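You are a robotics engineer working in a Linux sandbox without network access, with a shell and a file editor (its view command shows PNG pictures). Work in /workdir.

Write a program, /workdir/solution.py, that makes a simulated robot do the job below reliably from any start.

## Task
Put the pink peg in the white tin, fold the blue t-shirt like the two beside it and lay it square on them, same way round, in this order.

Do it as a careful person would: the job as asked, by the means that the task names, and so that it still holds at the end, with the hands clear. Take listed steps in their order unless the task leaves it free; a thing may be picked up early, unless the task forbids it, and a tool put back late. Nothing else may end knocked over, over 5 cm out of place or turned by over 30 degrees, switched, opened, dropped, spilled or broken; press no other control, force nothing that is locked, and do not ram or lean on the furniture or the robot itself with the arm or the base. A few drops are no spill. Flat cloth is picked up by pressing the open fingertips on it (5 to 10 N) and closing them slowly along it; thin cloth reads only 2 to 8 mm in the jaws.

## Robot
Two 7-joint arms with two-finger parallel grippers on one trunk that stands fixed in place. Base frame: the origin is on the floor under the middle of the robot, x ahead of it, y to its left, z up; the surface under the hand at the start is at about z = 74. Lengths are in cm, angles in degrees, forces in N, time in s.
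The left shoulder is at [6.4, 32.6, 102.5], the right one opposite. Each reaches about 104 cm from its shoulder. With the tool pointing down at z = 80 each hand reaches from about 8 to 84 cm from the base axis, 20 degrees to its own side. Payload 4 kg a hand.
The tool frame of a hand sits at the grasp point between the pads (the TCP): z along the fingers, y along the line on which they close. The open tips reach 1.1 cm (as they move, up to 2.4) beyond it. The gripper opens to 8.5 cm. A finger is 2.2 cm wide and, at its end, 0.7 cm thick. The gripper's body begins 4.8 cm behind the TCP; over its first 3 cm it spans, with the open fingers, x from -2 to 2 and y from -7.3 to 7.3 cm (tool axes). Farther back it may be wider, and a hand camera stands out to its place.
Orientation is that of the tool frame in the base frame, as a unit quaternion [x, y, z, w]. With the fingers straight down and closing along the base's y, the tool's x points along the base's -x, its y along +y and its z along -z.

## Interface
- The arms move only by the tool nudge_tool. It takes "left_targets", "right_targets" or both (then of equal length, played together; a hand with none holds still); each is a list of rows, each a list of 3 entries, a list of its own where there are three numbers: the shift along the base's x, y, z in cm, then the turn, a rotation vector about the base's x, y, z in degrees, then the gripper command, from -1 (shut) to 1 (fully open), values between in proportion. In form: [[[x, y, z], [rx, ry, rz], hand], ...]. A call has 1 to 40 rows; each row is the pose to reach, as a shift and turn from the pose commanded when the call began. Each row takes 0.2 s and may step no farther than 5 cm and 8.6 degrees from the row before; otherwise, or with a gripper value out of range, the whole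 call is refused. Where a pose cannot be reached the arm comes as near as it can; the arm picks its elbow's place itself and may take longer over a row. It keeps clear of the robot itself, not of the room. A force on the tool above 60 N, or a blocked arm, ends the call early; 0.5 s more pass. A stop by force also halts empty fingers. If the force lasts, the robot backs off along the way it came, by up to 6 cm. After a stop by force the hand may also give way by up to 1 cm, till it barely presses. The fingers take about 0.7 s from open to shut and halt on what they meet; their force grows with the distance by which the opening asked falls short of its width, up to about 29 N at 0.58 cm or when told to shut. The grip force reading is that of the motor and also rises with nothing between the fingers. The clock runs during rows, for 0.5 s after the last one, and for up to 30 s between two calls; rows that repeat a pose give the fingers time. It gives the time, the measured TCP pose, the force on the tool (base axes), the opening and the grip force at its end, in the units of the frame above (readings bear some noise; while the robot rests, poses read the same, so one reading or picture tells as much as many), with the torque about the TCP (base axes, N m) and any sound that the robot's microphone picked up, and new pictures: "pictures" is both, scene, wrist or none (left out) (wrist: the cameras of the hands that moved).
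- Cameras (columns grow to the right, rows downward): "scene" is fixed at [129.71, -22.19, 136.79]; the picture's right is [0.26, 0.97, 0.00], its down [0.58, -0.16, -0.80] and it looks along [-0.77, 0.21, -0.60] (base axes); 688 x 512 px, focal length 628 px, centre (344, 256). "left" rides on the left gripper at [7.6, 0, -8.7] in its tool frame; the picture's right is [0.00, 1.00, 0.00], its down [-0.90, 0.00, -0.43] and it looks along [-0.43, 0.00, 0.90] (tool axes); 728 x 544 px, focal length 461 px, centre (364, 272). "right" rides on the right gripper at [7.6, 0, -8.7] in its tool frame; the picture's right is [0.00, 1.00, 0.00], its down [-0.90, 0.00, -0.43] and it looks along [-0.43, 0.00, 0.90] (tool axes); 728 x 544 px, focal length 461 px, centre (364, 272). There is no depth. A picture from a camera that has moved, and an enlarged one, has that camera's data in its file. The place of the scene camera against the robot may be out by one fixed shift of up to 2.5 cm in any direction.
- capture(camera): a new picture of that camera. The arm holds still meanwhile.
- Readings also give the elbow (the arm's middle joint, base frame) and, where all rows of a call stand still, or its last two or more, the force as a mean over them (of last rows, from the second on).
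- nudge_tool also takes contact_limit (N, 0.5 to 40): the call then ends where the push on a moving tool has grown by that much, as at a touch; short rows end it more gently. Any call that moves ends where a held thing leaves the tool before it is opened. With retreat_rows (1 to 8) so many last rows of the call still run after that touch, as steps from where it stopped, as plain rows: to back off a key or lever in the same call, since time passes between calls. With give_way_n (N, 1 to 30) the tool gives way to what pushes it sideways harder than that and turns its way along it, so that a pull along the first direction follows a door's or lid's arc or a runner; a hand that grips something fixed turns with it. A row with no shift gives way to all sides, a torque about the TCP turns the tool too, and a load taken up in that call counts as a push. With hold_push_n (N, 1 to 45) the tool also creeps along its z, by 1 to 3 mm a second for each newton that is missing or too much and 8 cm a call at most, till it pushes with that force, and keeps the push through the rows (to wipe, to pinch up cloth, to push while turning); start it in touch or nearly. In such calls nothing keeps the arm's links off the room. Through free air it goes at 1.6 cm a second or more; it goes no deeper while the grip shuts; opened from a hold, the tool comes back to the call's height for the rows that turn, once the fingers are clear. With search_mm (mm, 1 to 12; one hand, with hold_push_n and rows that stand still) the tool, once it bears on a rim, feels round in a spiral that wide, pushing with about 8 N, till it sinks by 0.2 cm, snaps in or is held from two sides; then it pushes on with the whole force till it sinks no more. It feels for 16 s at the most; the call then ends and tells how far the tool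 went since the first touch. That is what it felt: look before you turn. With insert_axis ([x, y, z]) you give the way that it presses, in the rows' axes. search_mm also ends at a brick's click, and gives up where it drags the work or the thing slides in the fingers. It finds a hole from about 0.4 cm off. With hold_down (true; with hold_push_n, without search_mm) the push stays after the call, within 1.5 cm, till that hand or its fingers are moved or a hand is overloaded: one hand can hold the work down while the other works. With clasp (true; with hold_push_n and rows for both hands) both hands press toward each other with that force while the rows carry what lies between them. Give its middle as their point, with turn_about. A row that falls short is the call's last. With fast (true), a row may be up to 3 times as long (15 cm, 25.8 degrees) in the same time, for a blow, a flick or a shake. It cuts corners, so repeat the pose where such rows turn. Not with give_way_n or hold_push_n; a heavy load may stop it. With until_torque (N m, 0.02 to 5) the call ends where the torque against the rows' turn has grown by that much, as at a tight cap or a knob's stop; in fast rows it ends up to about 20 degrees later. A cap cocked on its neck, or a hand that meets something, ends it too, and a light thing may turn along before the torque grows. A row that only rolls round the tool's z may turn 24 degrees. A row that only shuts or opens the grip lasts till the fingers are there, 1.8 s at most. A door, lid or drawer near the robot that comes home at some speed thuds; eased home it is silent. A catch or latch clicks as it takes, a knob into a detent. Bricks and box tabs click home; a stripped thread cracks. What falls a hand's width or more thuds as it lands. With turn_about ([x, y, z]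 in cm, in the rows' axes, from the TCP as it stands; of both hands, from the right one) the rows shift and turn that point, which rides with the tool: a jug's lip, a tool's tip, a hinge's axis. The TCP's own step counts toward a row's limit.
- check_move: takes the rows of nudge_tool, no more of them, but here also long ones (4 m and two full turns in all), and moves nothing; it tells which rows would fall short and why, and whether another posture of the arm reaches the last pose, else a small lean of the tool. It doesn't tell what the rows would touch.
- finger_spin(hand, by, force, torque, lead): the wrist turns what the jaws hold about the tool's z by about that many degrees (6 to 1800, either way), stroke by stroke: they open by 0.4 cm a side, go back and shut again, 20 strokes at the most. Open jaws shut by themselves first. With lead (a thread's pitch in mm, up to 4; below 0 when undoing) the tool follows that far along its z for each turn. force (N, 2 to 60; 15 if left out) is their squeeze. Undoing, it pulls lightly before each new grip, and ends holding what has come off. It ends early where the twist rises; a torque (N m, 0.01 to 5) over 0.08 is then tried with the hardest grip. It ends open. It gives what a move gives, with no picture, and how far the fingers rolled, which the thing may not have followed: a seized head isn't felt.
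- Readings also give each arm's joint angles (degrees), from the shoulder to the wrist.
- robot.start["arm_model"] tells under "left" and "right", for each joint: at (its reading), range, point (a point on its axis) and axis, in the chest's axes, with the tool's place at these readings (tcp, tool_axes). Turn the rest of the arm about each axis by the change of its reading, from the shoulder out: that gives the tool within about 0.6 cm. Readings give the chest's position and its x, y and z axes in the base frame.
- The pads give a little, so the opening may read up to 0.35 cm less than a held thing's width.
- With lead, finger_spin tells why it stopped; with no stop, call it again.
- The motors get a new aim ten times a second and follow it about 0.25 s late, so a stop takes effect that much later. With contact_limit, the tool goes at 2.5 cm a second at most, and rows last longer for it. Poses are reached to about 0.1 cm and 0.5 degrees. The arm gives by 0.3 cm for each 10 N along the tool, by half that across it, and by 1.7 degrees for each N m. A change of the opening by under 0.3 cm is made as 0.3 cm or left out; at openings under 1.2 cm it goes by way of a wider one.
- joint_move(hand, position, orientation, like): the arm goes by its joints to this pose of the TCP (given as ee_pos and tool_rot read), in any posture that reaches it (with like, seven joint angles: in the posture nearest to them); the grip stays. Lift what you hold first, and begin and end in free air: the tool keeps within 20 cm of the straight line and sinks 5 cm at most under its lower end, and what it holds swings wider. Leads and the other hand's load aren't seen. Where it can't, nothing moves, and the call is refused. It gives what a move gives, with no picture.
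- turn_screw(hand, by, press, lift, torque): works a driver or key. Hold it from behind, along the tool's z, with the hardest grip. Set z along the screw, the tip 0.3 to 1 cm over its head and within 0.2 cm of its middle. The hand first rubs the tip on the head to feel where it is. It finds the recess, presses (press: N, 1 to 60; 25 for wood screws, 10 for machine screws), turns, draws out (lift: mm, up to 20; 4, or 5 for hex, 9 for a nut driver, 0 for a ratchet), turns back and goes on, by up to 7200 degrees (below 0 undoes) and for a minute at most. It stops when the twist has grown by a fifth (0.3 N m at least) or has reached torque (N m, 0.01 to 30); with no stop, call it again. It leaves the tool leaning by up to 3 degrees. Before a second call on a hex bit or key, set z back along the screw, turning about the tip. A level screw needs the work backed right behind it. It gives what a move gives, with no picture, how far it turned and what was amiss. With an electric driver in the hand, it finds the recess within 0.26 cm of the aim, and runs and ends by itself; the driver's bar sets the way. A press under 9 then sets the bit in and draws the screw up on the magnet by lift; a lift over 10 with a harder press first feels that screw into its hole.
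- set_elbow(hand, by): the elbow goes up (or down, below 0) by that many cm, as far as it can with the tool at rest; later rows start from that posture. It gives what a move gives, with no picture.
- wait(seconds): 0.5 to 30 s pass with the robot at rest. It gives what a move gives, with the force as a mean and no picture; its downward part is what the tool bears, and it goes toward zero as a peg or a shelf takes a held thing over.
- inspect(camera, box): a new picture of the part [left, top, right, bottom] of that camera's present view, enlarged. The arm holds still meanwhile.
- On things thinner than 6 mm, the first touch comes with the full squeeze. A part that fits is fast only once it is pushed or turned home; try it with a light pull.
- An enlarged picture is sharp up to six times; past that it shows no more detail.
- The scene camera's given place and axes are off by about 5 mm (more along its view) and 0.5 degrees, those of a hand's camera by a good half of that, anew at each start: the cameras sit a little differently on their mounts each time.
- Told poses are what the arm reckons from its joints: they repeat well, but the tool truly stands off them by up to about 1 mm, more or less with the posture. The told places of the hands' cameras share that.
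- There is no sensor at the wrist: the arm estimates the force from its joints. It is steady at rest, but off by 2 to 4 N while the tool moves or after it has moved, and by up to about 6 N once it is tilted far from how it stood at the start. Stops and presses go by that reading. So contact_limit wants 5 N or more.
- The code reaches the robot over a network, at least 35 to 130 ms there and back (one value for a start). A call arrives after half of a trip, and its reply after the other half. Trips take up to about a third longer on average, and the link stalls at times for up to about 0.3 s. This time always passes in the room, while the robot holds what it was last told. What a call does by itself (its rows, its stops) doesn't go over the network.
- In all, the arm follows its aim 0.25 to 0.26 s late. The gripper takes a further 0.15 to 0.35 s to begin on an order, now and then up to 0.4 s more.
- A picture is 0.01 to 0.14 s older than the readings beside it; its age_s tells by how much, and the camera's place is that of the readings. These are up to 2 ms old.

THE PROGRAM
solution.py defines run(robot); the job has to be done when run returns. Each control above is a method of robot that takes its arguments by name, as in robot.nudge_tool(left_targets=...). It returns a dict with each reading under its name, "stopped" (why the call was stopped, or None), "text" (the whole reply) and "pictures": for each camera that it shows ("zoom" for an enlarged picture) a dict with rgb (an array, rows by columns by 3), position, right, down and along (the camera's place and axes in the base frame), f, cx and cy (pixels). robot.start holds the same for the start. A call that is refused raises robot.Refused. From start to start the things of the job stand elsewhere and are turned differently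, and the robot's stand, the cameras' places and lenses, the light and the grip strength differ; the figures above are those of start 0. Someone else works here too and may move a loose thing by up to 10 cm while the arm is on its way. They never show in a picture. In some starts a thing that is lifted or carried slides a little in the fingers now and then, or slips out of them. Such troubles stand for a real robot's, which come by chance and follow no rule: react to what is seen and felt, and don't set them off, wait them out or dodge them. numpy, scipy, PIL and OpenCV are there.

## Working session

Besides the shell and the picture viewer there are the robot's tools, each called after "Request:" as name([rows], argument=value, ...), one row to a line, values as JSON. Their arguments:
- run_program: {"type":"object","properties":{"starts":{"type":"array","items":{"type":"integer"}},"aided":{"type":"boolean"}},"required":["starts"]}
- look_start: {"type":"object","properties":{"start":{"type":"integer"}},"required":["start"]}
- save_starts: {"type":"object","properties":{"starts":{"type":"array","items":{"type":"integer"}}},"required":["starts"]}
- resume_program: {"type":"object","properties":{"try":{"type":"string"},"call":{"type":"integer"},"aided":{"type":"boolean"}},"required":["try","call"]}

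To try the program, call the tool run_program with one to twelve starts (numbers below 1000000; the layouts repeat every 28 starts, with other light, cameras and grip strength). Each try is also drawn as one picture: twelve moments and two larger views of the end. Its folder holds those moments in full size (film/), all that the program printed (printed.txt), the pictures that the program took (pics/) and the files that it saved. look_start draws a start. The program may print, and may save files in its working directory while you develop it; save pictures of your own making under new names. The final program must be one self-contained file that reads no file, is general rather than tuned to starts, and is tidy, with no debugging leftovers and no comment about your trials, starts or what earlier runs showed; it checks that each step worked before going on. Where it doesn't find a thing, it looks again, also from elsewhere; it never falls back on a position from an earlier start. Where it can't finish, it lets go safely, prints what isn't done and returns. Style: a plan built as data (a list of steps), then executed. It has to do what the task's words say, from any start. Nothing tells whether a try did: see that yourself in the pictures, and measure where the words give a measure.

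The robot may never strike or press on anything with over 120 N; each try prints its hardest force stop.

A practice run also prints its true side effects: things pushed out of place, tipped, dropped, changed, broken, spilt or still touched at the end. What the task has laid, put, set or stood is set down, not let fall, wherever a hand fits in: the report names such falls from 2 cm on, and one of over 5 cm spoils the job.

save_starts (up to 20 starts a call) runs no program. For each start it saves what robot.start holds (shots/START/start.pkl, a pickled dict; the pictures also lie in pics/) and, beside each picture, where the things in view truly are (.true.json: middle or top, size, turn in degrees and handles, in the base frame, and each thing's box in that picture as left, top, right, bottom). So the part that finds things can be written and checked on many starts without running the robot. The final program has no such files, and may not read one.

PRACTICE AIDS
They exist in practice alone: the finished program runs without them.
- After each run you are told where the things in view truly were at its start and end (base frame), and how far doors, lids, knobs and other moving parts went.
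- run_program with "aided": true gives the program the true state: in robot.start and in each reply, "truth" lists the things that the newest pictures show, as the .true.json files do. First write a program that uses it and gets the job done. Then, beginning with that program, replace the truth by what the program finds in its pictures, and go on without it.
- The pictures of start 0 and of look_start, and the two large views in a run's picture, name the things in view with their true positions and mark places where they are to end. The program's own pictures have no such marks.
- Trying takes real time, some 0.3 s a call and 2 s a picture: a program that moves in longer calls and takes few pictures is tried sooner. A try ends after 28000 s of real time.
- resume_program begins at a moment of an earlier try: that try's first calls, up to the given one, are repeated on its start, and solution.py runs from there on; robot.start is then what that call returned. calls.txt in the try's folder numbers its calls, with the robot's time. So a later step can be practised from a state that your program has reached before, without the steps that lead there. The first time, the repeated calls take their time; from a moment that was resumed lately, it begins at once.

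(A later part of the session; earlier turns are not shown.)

View /workdir/view/a.png

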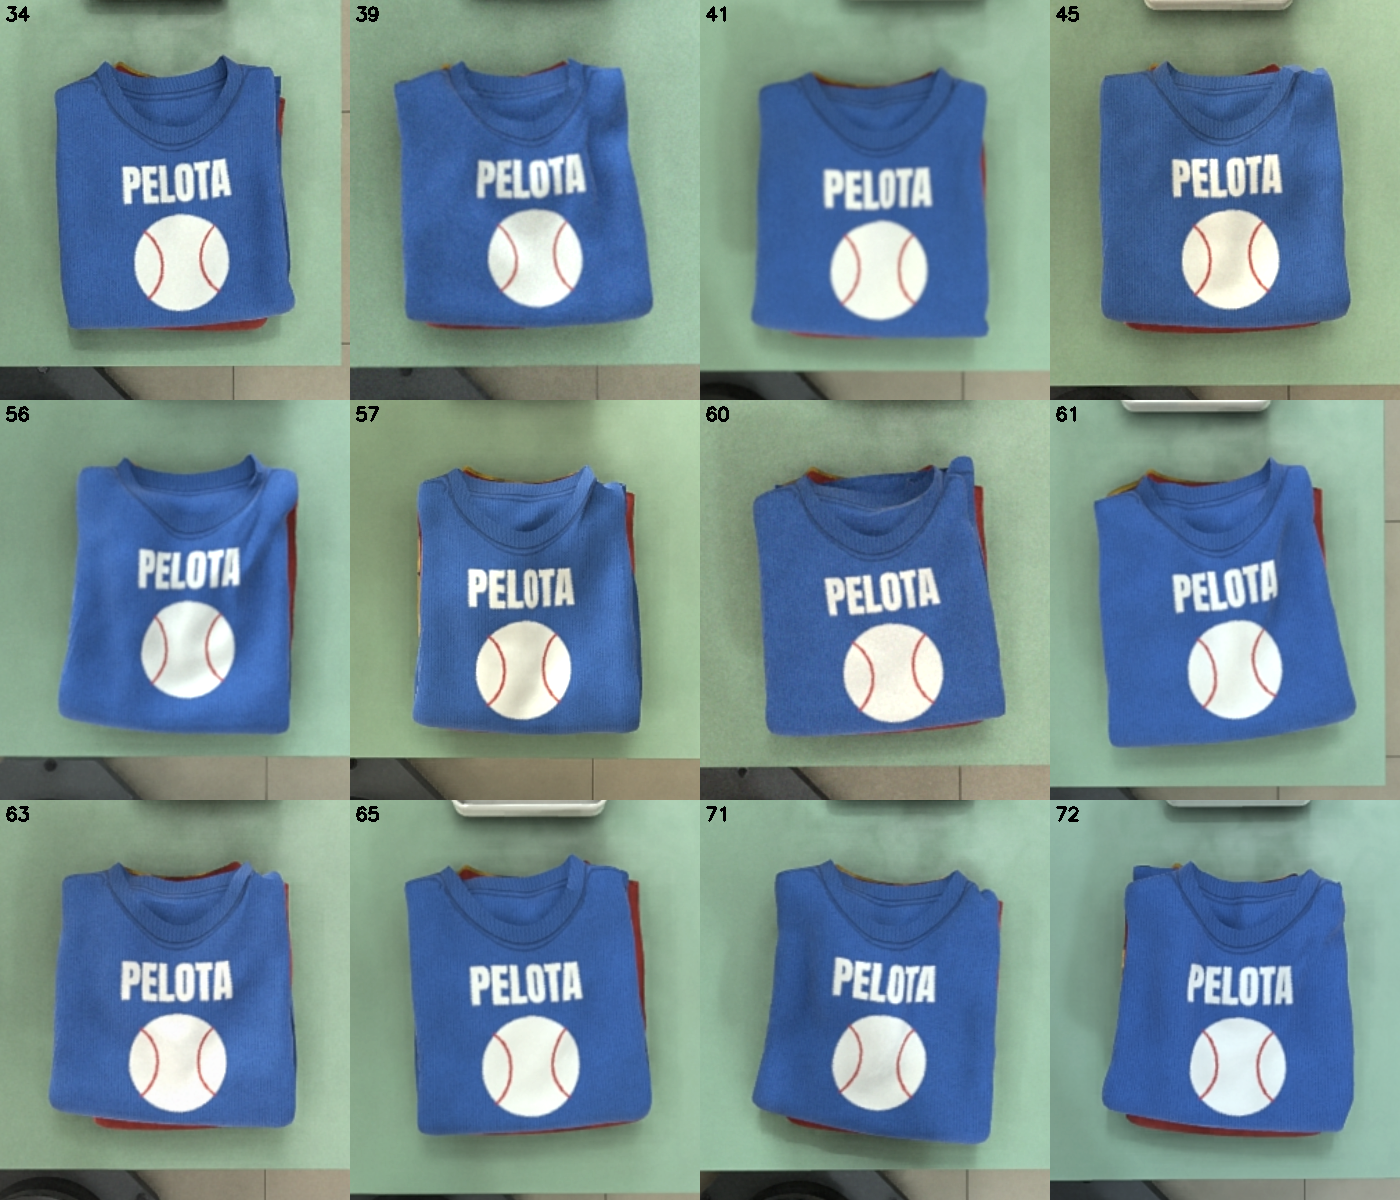

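```bash
cd /workdir && wc -l src/*.py && cat src/p1_base.py
```

```text
  483 src/p1_base.py
  148 src/p2_peg.py
  336 src/p3_cloth.py
   42 src/p4_plan.py
 1009 total
"""Puts the pink peg in the white tin, folds the blue t-shirt and lays it on the pile.

Lengths are in cm and angles in degrees, in the robot's base frame. A heading is an
angle about the vertical, from x toward y. A lean is a horizontal vector: its length
is the tool's tilt, its direction the way the fingers point.
"""
from collections import namedtuple

import cv2
import numpy as np
from scipy.spatial.transform import Rotation

HANDS = ('left', 'right')
SIDE = {'left': 1, 'right': -1}
SHOULDER = {'left': np.array([6.4, 32.6, 102.5]), 'right': np.array([6.4, -32.6, 102.5])}
UPPER_ARM, FOREARM = 42.1, 31.4
WRIST_TO_TIP = 33.25
TCP_TO_TIP = 2.3
TIP_TO_CAMERA = np.array([7.6, 0.0, -11.0])
CAMERA_PITCH = 25.5
OPEN = 8.5
UPRIGHT = np.zeros(2)
HOME_POSTURE = [-38, 20, -52, 86, 20, 70, -20]

TABLE = 74.0
TABLE_TINT = (-0.19, -0.14)
OVERHEAD = 56.0
TABLE_VIEWS = [(52, 28), (46, -6), (62, -28), (64, 8), (42, 38), (42, -32), (66, 38)]
RIGHT_HAND_LIMIT = 10.0
CARRY_HEIGHT = 8.0
PEG_LENGTH, PEG_HEIGHT = 7.4, 1.5
TIN_SIZE, TIN_HEIGHT, TIN_FLOOR = (13.0, 9.0), 3.0, 0.4
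PILE_HEIGHT = 4.2


class Setback(Exception):
    """A step did not work out."""


# ---------------------------------------------------------------- geometry

Pose = namedtuple('Pose', 'tip heading lean opening', defaults=(UPRIGHT, None))
Box = namedtuple('Box', 'centre heading length width')
Corner = namedtuple('Corner', 'point before after')


def unit(heading):
    return np.array([np.cos(np.radians(heading)), np.sin(np.radians(heading))])


def heading_of(vector):
    return float(np.degrees(np.arctan2(vector[1], vector[0])))


def wrap(angle, period=360.0, about=0.0):
    """The equivalent of an angle that lies nearest to `about`."""
    return (angle - about + period / 2) % period - period / 2 + about


def distance(a, b):
    return float(np.linalg.norm(np.asarray(a) - b))


def blend(start, end, share):
    return start + share * (end - start)


def arc(count):
    """Points along a half circle: the share of the way across, and of the height."""
    angles = np.linspace(0, np.pi, count + 1)[1:]
    return list(zip((1 - np.cos(angles)) / 2, np.sin(angles)))


def above(xy, height):
    return np.array([xy[0], xy[1], TABLE + height])


def attitude(heading, lean):
    """The tool's rotation: fingers down, the camera toward `heading`, the jaws closing across it."""
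    tilt = Rotation.from_rotvec([lean[1], -lean[0], 0.0], degrees=True)
    return tilt * Rotation.from_euler('xz', [180.0, heading], degrees=True)


def reach(hand, tip, heading, lean=UPRIGHT, opening=None, level=False):
    """The pose at `tip` with the least extra lean that the arm needs to get there.

    With `level`, a lean that keeps both fingertips at one height is preferred.
    """
    steps = np.arange(-70.0, 70.1, 1.0)
    ahead, across = (grid.ravel() for grid in np.meshgrid(steps, steps))
    leans = lean + np.outer(ahead, unit(heading)) + np.outer(across, unit(heading + 90))
    tilt = np.radians(np.linalg.norm(leans, axis=1))
    fingers = np.c_[np.radians(leans) * np.sinc(tilt / np.pi)[:, None], -np.cos(tilt)]
    wrist = tip - WRIST_TO_TIP * fingers - SHOULDER[hand]
    span = np.linalg.norm(wrist, axis=1)
    droop = np.arccos(np.clip((span ** 2 + FOREARM ** 2 - UPPER_ARM ** 2) / (2 * span * FOREARM), -1, 1))
    slope = np.arcsin(wrist[:, 2] / span) - droop
    outward = wrist[:, :2] / np.linalg.norm(wrist[:, :2], axis=1)[:, None]
    forearm = np.c_[outward * np.cos(slope)[:, None], np.sin(slope)]
    bend = np.degrees(np.arccos(np.clip((forearm * fingers).sum(axis=1), -1, 1)))
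    inward_bend = np.degrees(slope - np.arctan2(fingers[:, 2], (fingers[:, :2] * outward).sum(axis=1)))
    excess = (np.maximum(span - (71.0 if level else 70.0), 0) + np.maximum(27.0 - span, 0)
              + np.maximum(bend - 108.0, 0) / 4 + np.maximum(13.0 - wrap(inward_bend), 0) / 4)
    cost = np.hypot(ahead, across * (3.0 if level else 1.0)) + 100 * excess
    return Pose(np.asarray(tip, float), heading, leans[np.argmin(cost)], opening)


def upright_margin(hand, xy):
    """How far within the reach of an upright tool a point on the table lies."""
    return 70.0 - distance(above(xy, WRIST_TO_TIP), SHOULDER[hand])


class Frame:
    """Axes on the table: u runs along `heading`, v to the right of it."""

    def __init__(self, origin, heading):
        self.origin, self.heading = np.asarray(origin, float), heading
        self.axes = np.array([unit(heading), unit(heading - 90)])

    def xy(self, u, v):
        return self.origin + np.array([u, v]) @ self.axes

    def uv(self, points):
        return ((np.asarray(points) - self.origin) @ self.axes.T).T

    def along(self, line):
        """The frame whose u runs along a line, given by its slope and offset in this one."""
        return Frame(self.xy(0, line[1]), self.heading - np.degrees(np.arctan(line[0])))


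def bounding_box(points):
    """The smallest rectangle round the points, its heading along its longer side."""
    centre, (a, b), angle = cv2.minAreaRect(np.asarray(points, np.float32))
    return Box(np.array(centre), wrap(angle + (0 if a >= b else 90), 180), max(a, b), min(a, b))


def fit_line(u, v):
    """Slope and offset of the line that most of the points follow."""
    if len(u) < 10:
        raise Setback('an edge of the t-shirt is not where it should be')
    keep = np.ones(len(u), bool)
    for _ in range(4):
        line = np.polyfit(u[keep], v[keep], 1)
        error = np.abs(v - np.polyval(line, u))
        keep = error <= max(0.2, 2 * np.median(error))
    return line


# ---------------------------------------------------------------- pictures

class View:
    """A picture from a hand camera, sorted by colour."""

    def __init__(self, picture, offset, opening):
        self.axes = np.array([picture['right'], picture['down'], picture['along']], float)
        self.position = picture['position'] + offset @ self.axes[:2]
        self.focal, self.middle = picture['f'], np.array([picture['cx'], picture['cy']])
        self.seen = self._clear_of_fingers(picture['rgb'].shape[:2], opening)

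        tone = np.log(cv2.GaussianBlur(picture['rgb'].astype(np.float32), (0, 0), 0.9) + 4)
        red, blue = tone[..., 0] - tone[..., 1], tone[..., 2] - tone[..., 1]
        plain = (np.abs(red) < 0.4) & (np.abs(blue) < 0.35)
        greenish = self.seen & plain & (red < -0.05) & (red + blue < -0.15)
        if greenish.mean() > 0.03:
            red = red - np.median(red[greenish]) + TABLE_TINT[0]
            blue = blue - np.median(blue[greenish]) + TABLE_TINT[1]
        green = red + blue < sum(TABLE_TINT) + 0.15
        self.colours = {
            'blue': (blue - red > 0.4) & (blue > 0.16) & (red < 0),
            'pink': (red > 0.22) & (blue > 0.04),
            'red': (red > 0.4) & (blue < 0.04) & (blue > -0.4),
            'table': plain & green & (red < -0.03),
            'white': plain & ~green,
        }

    @staticmethod
    def _clear_of_fingers(shape, opening):
        rows, columns = np.indices(shape)
        aside, below = np.abs(columns - shape[1] / 2), rows - shape[0] / 2 - 32 - 0.36 * opening ** 2
        inner = 20.0 * opening - 24 + 0.5 * np.maximum(below - 85, 0)
        outer = 20.0 * opening + 50 + 0.9 * below + 1.5 * np.maximum(below - 110, 0)
        return ~((below > 0) & (aside > inner) & (aside < outer))

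    def on_plane(self, pixels, height):
        rays = np.c_[(pixels - self.middle) / self.focal, np.ones(len(pixels))] @ self.axes
        return self.position[:2] + rays[:, :2] * ((TABLE + height - self.position[2]) / rays[:, 2:])

    def shows(self, colour, points, height=0.0):
        """For each point, whether the picture shows that colour there."""
        local = (np.c_[points, np.full(len(points), TABLE + height)] - self.position) @ self.axes.T
        column, row = np.rint(self.middle + self.focal * local[:, :2] / local[:, 2:]).astype(int).T
        inside = (row >= 0) & (row < self.seen.shape[0]) & (column >= 0) & (column < self.seen.shape[1])
        return inside & (self.colours[colour] & self.seen)[row * inside, column * inside]

    def middle_of(self, colour):
        """The middle of all that shows in a colour, whole or not; None if there is little of it."""
        mask = cv2.erode((self.colours[colour] & self.seen).astype(np.uint8), np.ones((5, 5)))
        return self.on_plane(np.c_[columns, rows], 1.0).mean(axis=0) if len(rows) > 60 else None

    def patches(self, colour, height, speck=3, join=3):
        """Outlines (anticlockwise) of the patches of a colour that are wholly in view, largest first."""
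        mask = (self.colours[colour] & self.seen).astype(np.uint8)
        mask = cv2.morphologyEx(mask, cv2.MORPH_OPEN, np.ones((speck, speck)))
        mask = cv2.morphologyEx(mask, cv2.MORPH_CLOSE, np.ones((join, join)))
        inner = cv2.erode(self.seen.astype(np.uint8), np.ones((3, 3)), borderValue=0)
        contours = cv2.findContours(mask, cv2.RETR_EXTERNAL, cv2.CHAIN_APPROX_NONE)[0]
        whole = [c[:, 0] for c in contours if len(c) > 20 and inner[c[:, 0, 1], c[:, 0, 0]].mean() > 0.98]
        return sorted((self.on_plane(c, height) for c in whole), key=area, reverse=True)


def area(outline):
    return cv2.contourArea(outline.astype(np.float32))


def centroid(outline):
    moments = cv2.moments(outline.astype(np.float32))
    return np.array([moments['m10'], moments['m01']]) / moments['m00']


def find_peg(view):
    for outline in view.patches('pink', 0.8 * PEG_HEIGHT, join=7):
        box = bounding_box(outline)
        if 3.0 < box.length < 1.4 * PEG_LENGTH and 0.8 < box.width < 4.0 and area(outline) > 3:
            return box
    return None


def peg_centroid(view):
    peg = find_peg(view)
    outlines = view.patches('pink', 0.8 * PEG_HEIGHT, join=7)
    return peg and min((centroid(cv2.convexHull(outline.astype(np.float32))) for outline in outlines),
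                       key=lambda middle: distance(middle, peg.centre))


def find_tin(view):
    for outline in view.patches('white', TIN_HEIGHT, speck=9, join=5):
        box = bounding_box(outline)
        if (np.abs(np.subtract(box[2:], TIN_SIZE)) < 1.8).all() and area(outline) > 0.7 * box.length * box.width:
            return box
    return None


def find_pile(view):
    """The top shirt of the pile, its heading toward the collar: the print lies nearer the fold."""
    for outline in view.patches('red', PILE_HEIGHT - 0.4):
        box = bounding_box(outline)
        if 17 < box.length < 30 and 14 < box.width < 24 and area(outline) > 0.8 * box.length * box.width:
            frame = Frame(box.centre, box.heading)
            spots = np.array([frame.xy(u, v) for u in np.arange(-9, 9.1, 0.5) for v in np.arange(-3, 3.1, 0.5)])
            printed = spots[~view.shows('red', spots, PILE_HEIGHT)]
            backward = len(printed) > 0 and frame.uv(printed)[0].mean() > 0
            return box._replace(heading=wrap(box.heading + 180 * backward))
    return None


def find_shirt(view):
    """The outline of the blue t-shirt."""
    outlines = view.patches('blue', 0.4, join=5)
    return outlines[0] if outlines and area(outlines[0]) > 150 else None


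def corners_of(outline):
    """The corners of an outline and the turn at each of them, positive where it bulges."""
    corners = cv2.approxPolyDP(outline.astype(np.float32), 0.6, True)[:, 0].astype(float)
    edges = np.roll(corners, -1, axis=0) - corners
    headings = np.array([heading_of(edge) for edge in edges])
    return corners, wrap(headings - np.roll(headings, 1))


def sharp_corner(outline, corner):
    """Where the straight edges on both sides of a corner meet, and their headings away from it."""
    outline = np.roll(outline, -np.argmin(np.linalg.norm(outline - corner, axis=1)), axis=0)
    edges = []
    for points in (outline[::-1], outline):
        away = np.linalg.norm(points - corner, axis=1)
        points = points[np.argmax(away > 1.2):max(np.argmax(away > 5.0), 3)]
        middle = points.mean(axis=0)
        direction = np.linalg.svd(points - middle)[2][0]
        edges.append((middle, direction * np.sign(direction @ (middle - corner))))
    (a, before), (b, after) = edges
    point = a + before * np.linalg.lstsq(np.c_[before, -after], b - a, rcond=None)[0][0]
    return Corner(point if distance(point, corner) < 1.2 else corner, heading_of(before), heading_of(after))


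def free_side(outline):
    """The hem corner and the sleeve tip of a side of the shirt that lies free, or None.

    Going anticlockwise, such a side shows the hem corner, the side seam, the hollow of the
    armpit, and the two corners of the cuff, of which the second is the sleeve tip.
    """
    corners, turns = corners_of(outline)
    count, found = len(corners), []
    sharp = [i for i in range(count) if turns[i] > 42]
    for n, first in enumerate(sharp):
        hem, tip = sharp[n - 1], sharp[(n + 1) % len(sharp)]
        between = [(hem + k) % count for k in range(1, (first - hem) % count)]
        if not between:
            continue
        cuff = distance(corners[first], corners[tip])
        seam = max(distance(corners[hem], corners[i]) for i in between)
        if 4 < cuff < 13 and 12 < seam < 30 and turns[between].sum() < -35:
            found.append((abs(cuff - 10) + abs(turns[hem] - 90) / 10 - seam / 5, hem, tip))
    if not found:
        return None
    _, hem, tip = min(found)
    return sharp_corner(outline, corners[hem]), sharp_corner(outline, corners[tip])


def outline_of(box):
    frame = Frame(box.centre, box.heading)
    return np.array([frame.xy(u * box.length / 2, v * box.width / 2) for u, v in ((1, 1), (1, -1), (-1, -1), (-1, 1))])


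def still_there(view, colour, outline, height, xy):
    """Whether a close look shows a thing round the point `xy` as its outline has it."""
    steps = np.arange(-7, 7.1, 0.5)
    spots = xy + np.array([(a, b) for a in steps for b in steps])
    depth = np.array([cv2.pointPolygonTest(outline.astype(np.float32), tuple(spot), True) for spot in spots])
    bare = view.shows('table', spots[depth > 1.2], height).sum()
    covered = view.shows(colour, spots[depth < -3.0], height).sum() if colour else 0
    return bare + covered < 20


def find_table_edge(view):
    """The x of the table's near edge."""
    xs = np.arange(15.0, 60.0, 0.5)
    edges = []
    for y in view.position[1] + np.arange(-14.0, 14.1, 2.0):
        green = view.shows('table', np.c_[xs, np.full(len(xs), y)])
        runs = np.convolve(green, np.ones(4), 'valid') == 4
        if runs.any():
            edges.append(xs[np.argmax(runs)])
    return float(np.percentile(edges, 25)) if len(edges) > 4 else None


def find_free_spot(view):
    """The most open place on the table that lies well within the reach of both hands."""
    xs, ys = np.arange(20, 80, 0.5), np.arange(-40, 40, 0.5)
    spots = np.stack(np.meshgrid(xs, ys, indexing='ij'), axis=-1).reshape(-1, 2)
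    free = (view.shows('table', spots) | view.shows('pink', spots)).reshape(len(xs), len(ys))
    free = cv2.medianBlur(np.pad(free, 1).astype(np.uint8), 3)
    room = 0.5 * cv2.distanceTransform(free, cv2.DIST_L2, 5)[1:-1, 1:-1].ravel()
    usable = [i for i in np.flatnonzero((room > 4.5) & (spots[:, 1] < RIGHT_HAND_LIMIT - 2))
              if min(upright_margin(hand, spots[i]) for hand in HANDS) > 0.5]
    if not usable:
        return None
    return spots[max(usable, key=lambda i: min(room[i], 7.5) - 0.03 * abs(spots[i, 1] + 4))]


# ---------------------------------------------------------------- arms

class Arms:
    """Moves the fingertips of both hands and takes their pictures."""

    def __init__(self, robot):
        self.robot, self.reading = robot, robot.start
        self.opening = {hand: min(self.width(hand), OPEN) for hand in HANDS}
        self.heading = dict.fromkeys(HANDS, 0.0)
        self.camera_offset = {}
        self.trail = []

    def width(self, hand):
        return self.reading[f'{hand}_gripper_width']

    def holds(self, hand):
        return self.opening[hand] == 0 and self.width(hand) > 0.08

    def pose(self, hand):
        rotation = Rotation.from_quat(self.reading[f'{hand}_tool_rot'])
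        fingers = rotation.apply([0, 0, 1])
        lean = np.degrees(np.arccos(min(-fingers[2], 1.0))) * unit(heading_of(fingers))
        heading = -heading_of((attitude(0, lean).inv() * rotation).apply([1, 0, 0]))
        return Pose(self.reading[f'{hand}_ee_pos'] + TCP_TO_TIP * fingers,
                    wrap(heading, about=self.heading[hand]), lean, self.opening[hand])

    def shifted(self, hand, shift):
        now = self.pose(hand)
        return reach(hand, now.tip + shift, now.heading, now.lean, level=True)

    def move(self, waypoints, step=4.5, rest=0, may_stop=False, **options):
        """Goes through the waypoints, each a pose by hand, both hands in step.

        Returns whether the move was stopped early, which is a setback unless `may_stop`.
        """
        hands = list(waypoints[0])
        rows = [{hand: self.pose(hand) for hand in hands}]
        for waypoint in waypoints:
            rows += self._rows_between(rows[-1], waypoint, step)
        rows += rows[-1:] * rest
        for first in range(0, len(rows) - 1, 40):
            batch = rows[first + 1:first + 41]
            targets = {f'{hand}_targets': [self._row(rows[first][hand], row[hand]) for row in batch]
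                       for hand in hands}
            self.reading = self.robot.nudge_tool(**targets, **options)
            stopped = self.reading['stopped']
            if stopped:
                gaps = [sum(distance(row[hand].tip, self.pose(hand).tip) for hand in hands) for row in batch]
                batch = batch[:np.argmin(gaps) + 1]
            self.trail += [{**{hand: self.pose(hand) for hand in HANDS}, **row} for row in batch]
            for hand, pose in batch[-1].items():
                self.opening[hand], self.heading[hand] = pose.opening, pose.heading
            if stopped and not may_stop:
                raise Setback(stopped)
            if stopped:
                return True
        return False

    @staticmethod
    def _rows_between(source, goal, step):
        ends = {hand: (a, goal[hand] if goal[hand].opening is not None else goal[hand]._replace(opening=a.opening))
                for hand, a in source.items()}
        count = max(max(distance(a.tip, b.tip) / step, np.hypot(b.heading - a.heading, distance(a.lean, b.lean)) / 7.0)
                    for a, b in ends.values())
        return [{hand: Pose(*(blend(p, q, share) for p, q in zip(a, b))) for hand, (a, b) in ends.items()}
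                for share in np.linspace(0, 1, int(count) + 2)[1:]]

    @staticmethod
    def _row(source, goal):
        before, after = attitude(source.heading, source.lean), attitude(goal.heading, goal.lean)
        shift = goal.tip - source.tip - after.apply([0, 0, TCP_TO_TIP]) + before.apply([0, 0, TCP_TO_TIP])
        turn = (after * before.inv()).as_rotvec(degrees=True)
        return [shift.tolist(), turn.tolist(), float(np.clip(2 * goal.opening / OPEN - 1, -1, 1))]

    def grip(self, hands, opening, **options):
        self.move([{hand: self.pose(hand)._replace(opening=opening) for hand in hands}], **options)
        self.trail = self.trail[-1:]

    def rise(self, hands, by, **options):
        self.move([{hand: self.shifted(hand, (0, 0, by)) for hand in hands}], **options)

    def lower_to_touch(self, hand, goal):
        """Goes down to the goal and tells whether something was met on the way."""
        return self.move([{hand: goal}], step=1.0, may_stop=True, contact_limit=6)

    def let_go(self):
        """Takes what is held back the way it came, releases it there and lifts the hands clear."""
        if self.trail and any(self.holds(hand) for hand in HANDS):
            self.move(self.trail[::-1], may_stop=True, contact_limit=20)
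        self.move([{hand: self.pose(hand)._replace(opening=min(self.width(hand) + 3, OPEN)) for hand in HANDS}],
                  may_stop=True)
        low = [hand for hand in HANDS if self.pose(hand).tip[2] < TABLE + 15]
        if low:
            self.rise(low, 12, may_stop=True)

    def go_home(self, hand):
        """Swings the arm round, by its joints, to work with the camera on the far side."""
        self.reading = self.robot.joint_move(hand=hand, position=[52, 30 * SIDE[hand], 112],
                                             orientation=attitude(0, (20, 0)).as_quat().tolist(), like=HOME_POSTURE)
        self.heading[hand] = 0.0

    def travel(self, goals, **options):
        """Takes hands through free air to their goals; a hand without one stands aside."""
        aside = {hand: Pose(above((48, 34 * SIDE[hand]), 26), 0.0, 15 * unit(0)) for hand in HANDS}
        self.move([{**aside, **goals}], **options)

    def approach(self, goals):
        """Takes hands to their goals by way of the home posture, since a shoulder may turn over while looking."""
        for hand in goals:
            self.go_home(hand)
        self.travel(goals, rest=1)

    def picture(self, hand):
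        picture = self.robot.capture(camera=hand)['pictures'][hand]
        return View(picture, self.camera_offset.get(hand, np.zeros(2)), self.width(hand))

    def look(self, hand, xy, heading=0.0, height=OVERHEAD, opening=OPEN):
        """Looks straight down on a point of the table."""
        lean = CAMERA_PITCH * unit(heading)
        tip = above(xy, height) - attitude(heading, lean).apply(TIP_TO_CAMERA)
        self.travel({hand: Pose(tip, heading, lean, opening)}, rest=2)
        return self.picture(hand)

    def calibrate(self, hand, finder, xy):
        """Measures a camera's offset: a thing seems to shift when the hand turns above it."""
        views = [self.look(hand, xy, heading) for heading in (40 * SIDE[hand], -50 * SIDE[hand])]
        first, second = (finder(view) for view in views)
        if first is not None and second is not None:
            change = (views[0].axes - views[1].axes)[:2, :2].T
            offset = np.linalg.solve(change, second - first)
            if np.linalg.norm(offset) < 1.6:
                self.camera_offset[hand] = offset
```

```bash
cd /workdir && cat src/p2_peg.py src/p4_plan.py dev/hooks.py dev/var.py dev/build.sh
```

```text
# ---------------------------------------------------------------- finding things

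class Job:
    """The arms, and what has been found out about the things on the table."""

    def __init__(self, robot):
        self.arms = Arms(robot)
        self.view = self.table_edge = self.peg = self.tin = self.pile = None
        self.shirt = self.frame = self.hem_width = self.hem_to_fold = self.overhang = None
        self.misses = []

    def look_at(self, xy):
        """Looks down on a point with the hand of that side."""
        self.view = self.arms.look('left' if xy[1] > 2 else 'right', within_sight(xy))
        return self.view

    def locate(self, name, finder, near, colour=None):
        """Finds a thing: where it is expected, where some of its colour shows, then all over the table."""
        for xy in [near] + sorted(TABLE_VIEWS, key=lambda xy: distance(xy, near)):
            found = finder(self.look_at(xy))
            glimpse = None if found is not None or colour is None else self.view.middle_of(colour)
            if glimpse is not None:
                found = finder(self.look_at(glimpse - (9, 0)))
            if found is not None:
                return found
        raise Setback(f'{name} was not found')

    def locate_peg(self, near=(52, 28)):
        self.peg = self.locate('the pink peg', find_peg, near, 'pink')

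    def locate_tin(self, near=(60, -28)):
        self.tin = self.locate('the white tin', find_tin, near)

    def locate_pile(self, near=(48, -28)):
        self.pile = self.locate('the pile', find_pile, near, 'red')

    def locate_shirt(self, near=(50, 10)):
        self.shirt = self.locate('the blue t-shirt', find_shirt, near, 'blue')


def within_sight(xy):
    return np.clip(xy, (41, -42), (68, 44))


def survey(job):
    for hand in HANDS:
        job.arms.go_home(hand)
    job.locate_tin()
    job.table_edge = job.locate("the table's edge", find_table_edge, (46, -6))
    job.locate_peg()


# ---------------------------------------------------------------- the peg

def peg_within_reach(job):
    return job.peg.centre[1] < RIGHT_HAND_LIMIT and upright_margin('right', job.peg.centre) > -8


def peg_passed(job):
    job.locate_peg(job.peg.centre)
    return peg_within_reach(job)


def peg_in_tin(job):
    job.locate_peg(job.peg.centre)
    job.tin = find_tin(job.view) or job.tin
    u, v = Frame(job.tin.centre, job.tin.heading).uv(job.peg.centre)
    return abs(u) < job.tin.length / 2 - 1.5 and abs(v) < job.tin.width / 2 - 1.2


def pick_peg(job, hand):
    """Takes the peg by its sides and returns the fingertips' height above its underside."""
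    arms = job.arms
    if hand not in arms.camera_offset:
        arms.calibrate(hand, peg_centroid, within_sight(job.peg.centre))
    heading = wrap(job.peg.heading, 180, heading_of(job.peg.centre - SHOULDER[hand][:2]) / 2)
    arms.approach({hand: reach(hand, above(job.peg.centre, 10), heading, opening=OPEN, level=True)})
    view = arms.picture(hand)
    peg = find_peg(view)
    if peg is None or distance(peg.centre, job.peg.centre) > 2.5 or abs(wrap(peg.heading - heading, 180)) > 15:
        raise Setback('the peg is not where it was seen')
    frame = Frame(peg.centre, wrap(peg.heading, 180, heading))

    def cloth_share(along):
        jaws = [frame.xy(along + u, v) for u in np.linspace(-1.4, 1.4, 8) for v in (-2.8, -2.2, -1.6, 1.6, 2.2, 2.8)]
        return view.shows('blue', np.array(jaws), 0.4).mean()

    slack = max(peg.length / 2 - 1.2, 0)
    along = min(np.linspace(-slack, slack, 11), key=lambda a: cloth_share(a) + 0.02 * abs(a))
    clearance = 0.9 if cloth_share(along) > 0.2 else 0.35

    def pose(height):
        return reach(hand, above(frame.xy(along, 0), height), frame.heading, opening=4.4, level=True)

    arms.move([{hand: pose(6)}], rest=1)
    if arms.lower_to_touch(hand, pose(clearance)):
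        arms.rise([hand], clearance + 0.2)
    arms.grip([hand], 0)
    if not 0.7 < arms.width(hand) < 3.0:
        raise Setback('the fingers did not close on the peg')
    arms.rise([hand], CARRY_HEIGHT, step=3)
    return clearance


def hold_peg_over(job, hand, xy, heading):
    job.arms.move([{hand: reach(hand, above(xy, CARRY_HEIGHT), heading, level=True)}], rest=1)
    if not job.arms.holds(hand):
        raise Setback('the peg slipped out of the fingers')


def set_peg_down(job, hand, height):
    arms = job.arms
    xy = arms.pose(hand).tip[:2]
    arms.rise([hand], height + 3.5 - CARRY_HEIGHT, rest=1)
    arms.lower_to_touch(hand, arms.shifted(hand, (0, 0, TABLE + height - arms.pose(hand).tip[2])))
    if arms.pose(hand).tip[2] > TABLE + height + 1.8:
        raise Setback('something is in the way of the peg')
    arms.grip([hand], arms.width(hand) + 1.5)
    arms.rise([hand], 10)
    job.peg = job.peg._replace(centre=xy)


def pass_peg(job):
    """The left hand sets the peg down where the right hand, on the tin's side, can take it."""
    if peg_within_reach(job):
        return
    spot = job.locate('a free place on the table', find_free_spot, (46, -6))
    height = pick_peg(job, 'left')
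    hold_peg_over(job, 'left', spot, -15)
    set_peg_down(job, 'left', height)


def put_peg_in_tin(job):
    if not peg_within_reach(job):
        return pass_peg(job)
    arms = job.arms
    height = pick_peg(job, 'right')
    for camera_height in (26, 40, OVERHEAD):
        tin = find_tin(arms.look('right', job.tin.centre - (6, 0), height=camera_height, opening=0))
        if tin is None:
            continue
        job.tin = tin
        hold_peg_over(job, 'right', tin.centre, wrap(tin.heading, 180, 75))
        if still_there(arms.picture('right'), None, outline_of(tin), TIN_HEIGHT, tin.centre):
            return set_peg_down(job, 'right', height + TIN_FLOOR)
    raise Setback('the white tin is not where it was seen')


# ---------------------------------------------------------------- the plan

Step = namedtuple('Step', 'goal act check tries')

PLAN = [
    Step('find the tin and the peg', survey, lambda job: job.peg is not None, 2),
    Step('bring the peg within reach of the right hand', pass_peg, peg_passed, 5),
    Step('put the pink peg in the white tin', put_peg_in_tin, peg_in_tin, 6),
    Step('spread the t-shirt and fold its first side', spread_and_fold_first_side, first_side_folded, 5),
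    Step('fold the second side', fold_second_side, second_side_folded, 4),
    Step('fold the t-shirt in half', fold_in_half, folded_in_half, 4),
    Step('lay the t-shirt on the pile', lay_on_pile, lies_on_pile, 4),
    Step('square it up with the pile', square_up, lies_square, 2),
]


def attempt(job, action):
    """Runs an action or a check; after a setback, lets go safely and returns False."""
    try:
        return action(job)
    except (Setback, job.arms.robot.Refused) as setback:
        print(f'Setback: {setback}')
        job.arms.let_go()
        return False


def carry_out(job, step):
    job.misses = []
    for _ in range(step.tries):
        attempt(job, step.act)
        if attempt(job, step.check):
            return True
    return False


def run(robot):
    job = Job(robot)
    for number, step in enumerate(PLAN):
        if not carry_out(job, step):
            print('Not done: ' + '; '.join(left.goal for left in PLAN[number:]))
            return
    print('Done: the peg is in the tin and the folded t-shirt lies on the pile.')


# ================================================================ dev hooks
import os, pickle, traceback
def log(*a):
    with open('log.txt','a') as f: print(*a,file=f)
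def startno(): return int(os.getcwd().split('start')[-1].split('_')[0])
TRUTH={}; TAG=['']
class Spy:
    def __init__(s,r): s.r=r; s.start=r.start; s.Refused=r.Refused; s.n=0; s.note(r.start); s.L=r.start
    def note(s,d):
        for t in d.get('truth',[]): TRUTH[t['name']]=t
    def rep(s,k,L):
        s.n+=1; s.note(L); s.L=L
        log(f"{s.n} {k} t={L['t']:.1f}",*[f"|{h[0]} {np.round(L[h+'_ee_pos'],1).tolist()} Fz={L[h+'_contact_force'][2]} w={L[h+'_gripper_width']} j={np.round(L[h+'_joint angles']).astype(int).tolist()}".replace(', ',',') for h in HANDS],'STOP '+L['stopped'] if L['stopped'] else '', 'SHORT '+' '.join(x for x in L['text'].split('\n') if 'short' in x or 'reach' in x)[:200] if 'short' in L['text'] or 'reach' in L['text'] else '')
        return L
    def nudge_tool(s,**k): return s.rep('mv',s.r.nudge_tool(**k))
    def joint_move(s,**k): return s.rep('jm',s.r.joint_move(**k))
    def wait(s,**k): return s.rep('wait',s.r.wait(**k))
    def capture(s,camera):
        d=s.r.capture(camera=camera); s.n+=1; s.note(d); P=d['pictures'][camera]; P['w']=s.L[camera+'_gripper_width']
        name=f'{s.n:03d}_{TAG[0]}_{camera}.pkl'; pickle.dump(P,open(name,'wb')); log(s.n,'shot',name)
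        t=TRUTH.get('blue t-shirt')
        if t and TAG[0][:1]=='k': log('   truth',{k:v for k,v in t.items() if k not in('box','name')}); pickle.dump(TRUTH,open('truth.pkl','wb'))
        return d
def traced(f):
    def g(*a,**k):
        r=f(*a,**k); log('   ',f.__name__,np.round(np.r_[r.centre,r[1:]],2).tolist() if isinstance(r,Box) else (np.round(r,2).tolist() if isinstance(r,np.ndarray) and r.size<5 else type(r).__name__)); return r
    return g
for _n in('find_peg','find_tin','find_pile','find_free_spot'): globals()[_n]=traced(globals()[_n])
def dump(job,tag):
    a=job.arms; fr=job.frame and (job.frame.origin,job.frame.heading)
    pickle.dump(dict(call=a.robot.n,job={k:(tuple(v) if isinstance(v,Box) else v) for k,v in job.__dict__.items() if k not in('arms','view','frame')},frame=fr,off=a.camera_offset,op=a.opening,hd=a.heading),open(f'state_{tag}.pkl','wb')); log('STATE',tag,'call',a.robot.n)
def load(robot,path):
    d=pickle.load(open(path,'rb')); job=Job(Spy(robot)); a=job.arms; a.robot.n=d['call']
    for k,v in d['job'].items(): setattr(job,k,Box(*v) if k in('peg','tin','pile') and v is not None else v)
    job.frame=d['frame'] and Frame(*d['frame']); a.camera_offset,a.opening,a.heading=d['off'],d['op'],d['hd']
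    return job
def tagged(f,tag):
    def g(job):
        TAG[0]=tag; log('==',tag,f.__name__)
        try: r=f(job)
        except Exception as e: log('SETBACK',repr(e)); raise
        if r is False: log('CHECK FAILED',tag)
        if tag[0] in 'qk' and r: dump(job,tag)
        return r
    return g
PLAN=[s._replace(act=tagged(s.act,f'p{i}' if i<3 else f'c{i-2}'),check=tagged(s.check,f'q{i}' if i<3 else f'k{i-2}')) for i,s in enumerate(PLAN)]
_run=run
def run(robot):
    v=VAR.get(startno(),{}); K.update(v); log('VAR',v)
    _run(Spy(robot))
VAR={
 39:{}, 45:{}, 41:{}, 34:{},
 56:dict(tilt3=7), 57:dict(tilt3=7), 60:dict(rdir3=-107), 61:dict(rdir3=-107),
 63:dict(h3=2.2), 65:dict(h3=2.2,arc3=.7), 71:dict(arc3=.9), 72:dict(dl=8.7,sl1=2.0,hem1=-3.4),
}
cd /workdir && cat src/p1_base.py src/p2_peg.py src/p3_cloth.py src/p4_plan.py dev/hooks.py dev/var.py > solution.py && python -c "
import ast,sys; ast.parse(open('solution.py').read())
import importlib.util as u; s=u.spec_from_file_location('S','solution.py'); m=u.module_from_spec(s); s.loader.exec_module(m); print('ok')"
```

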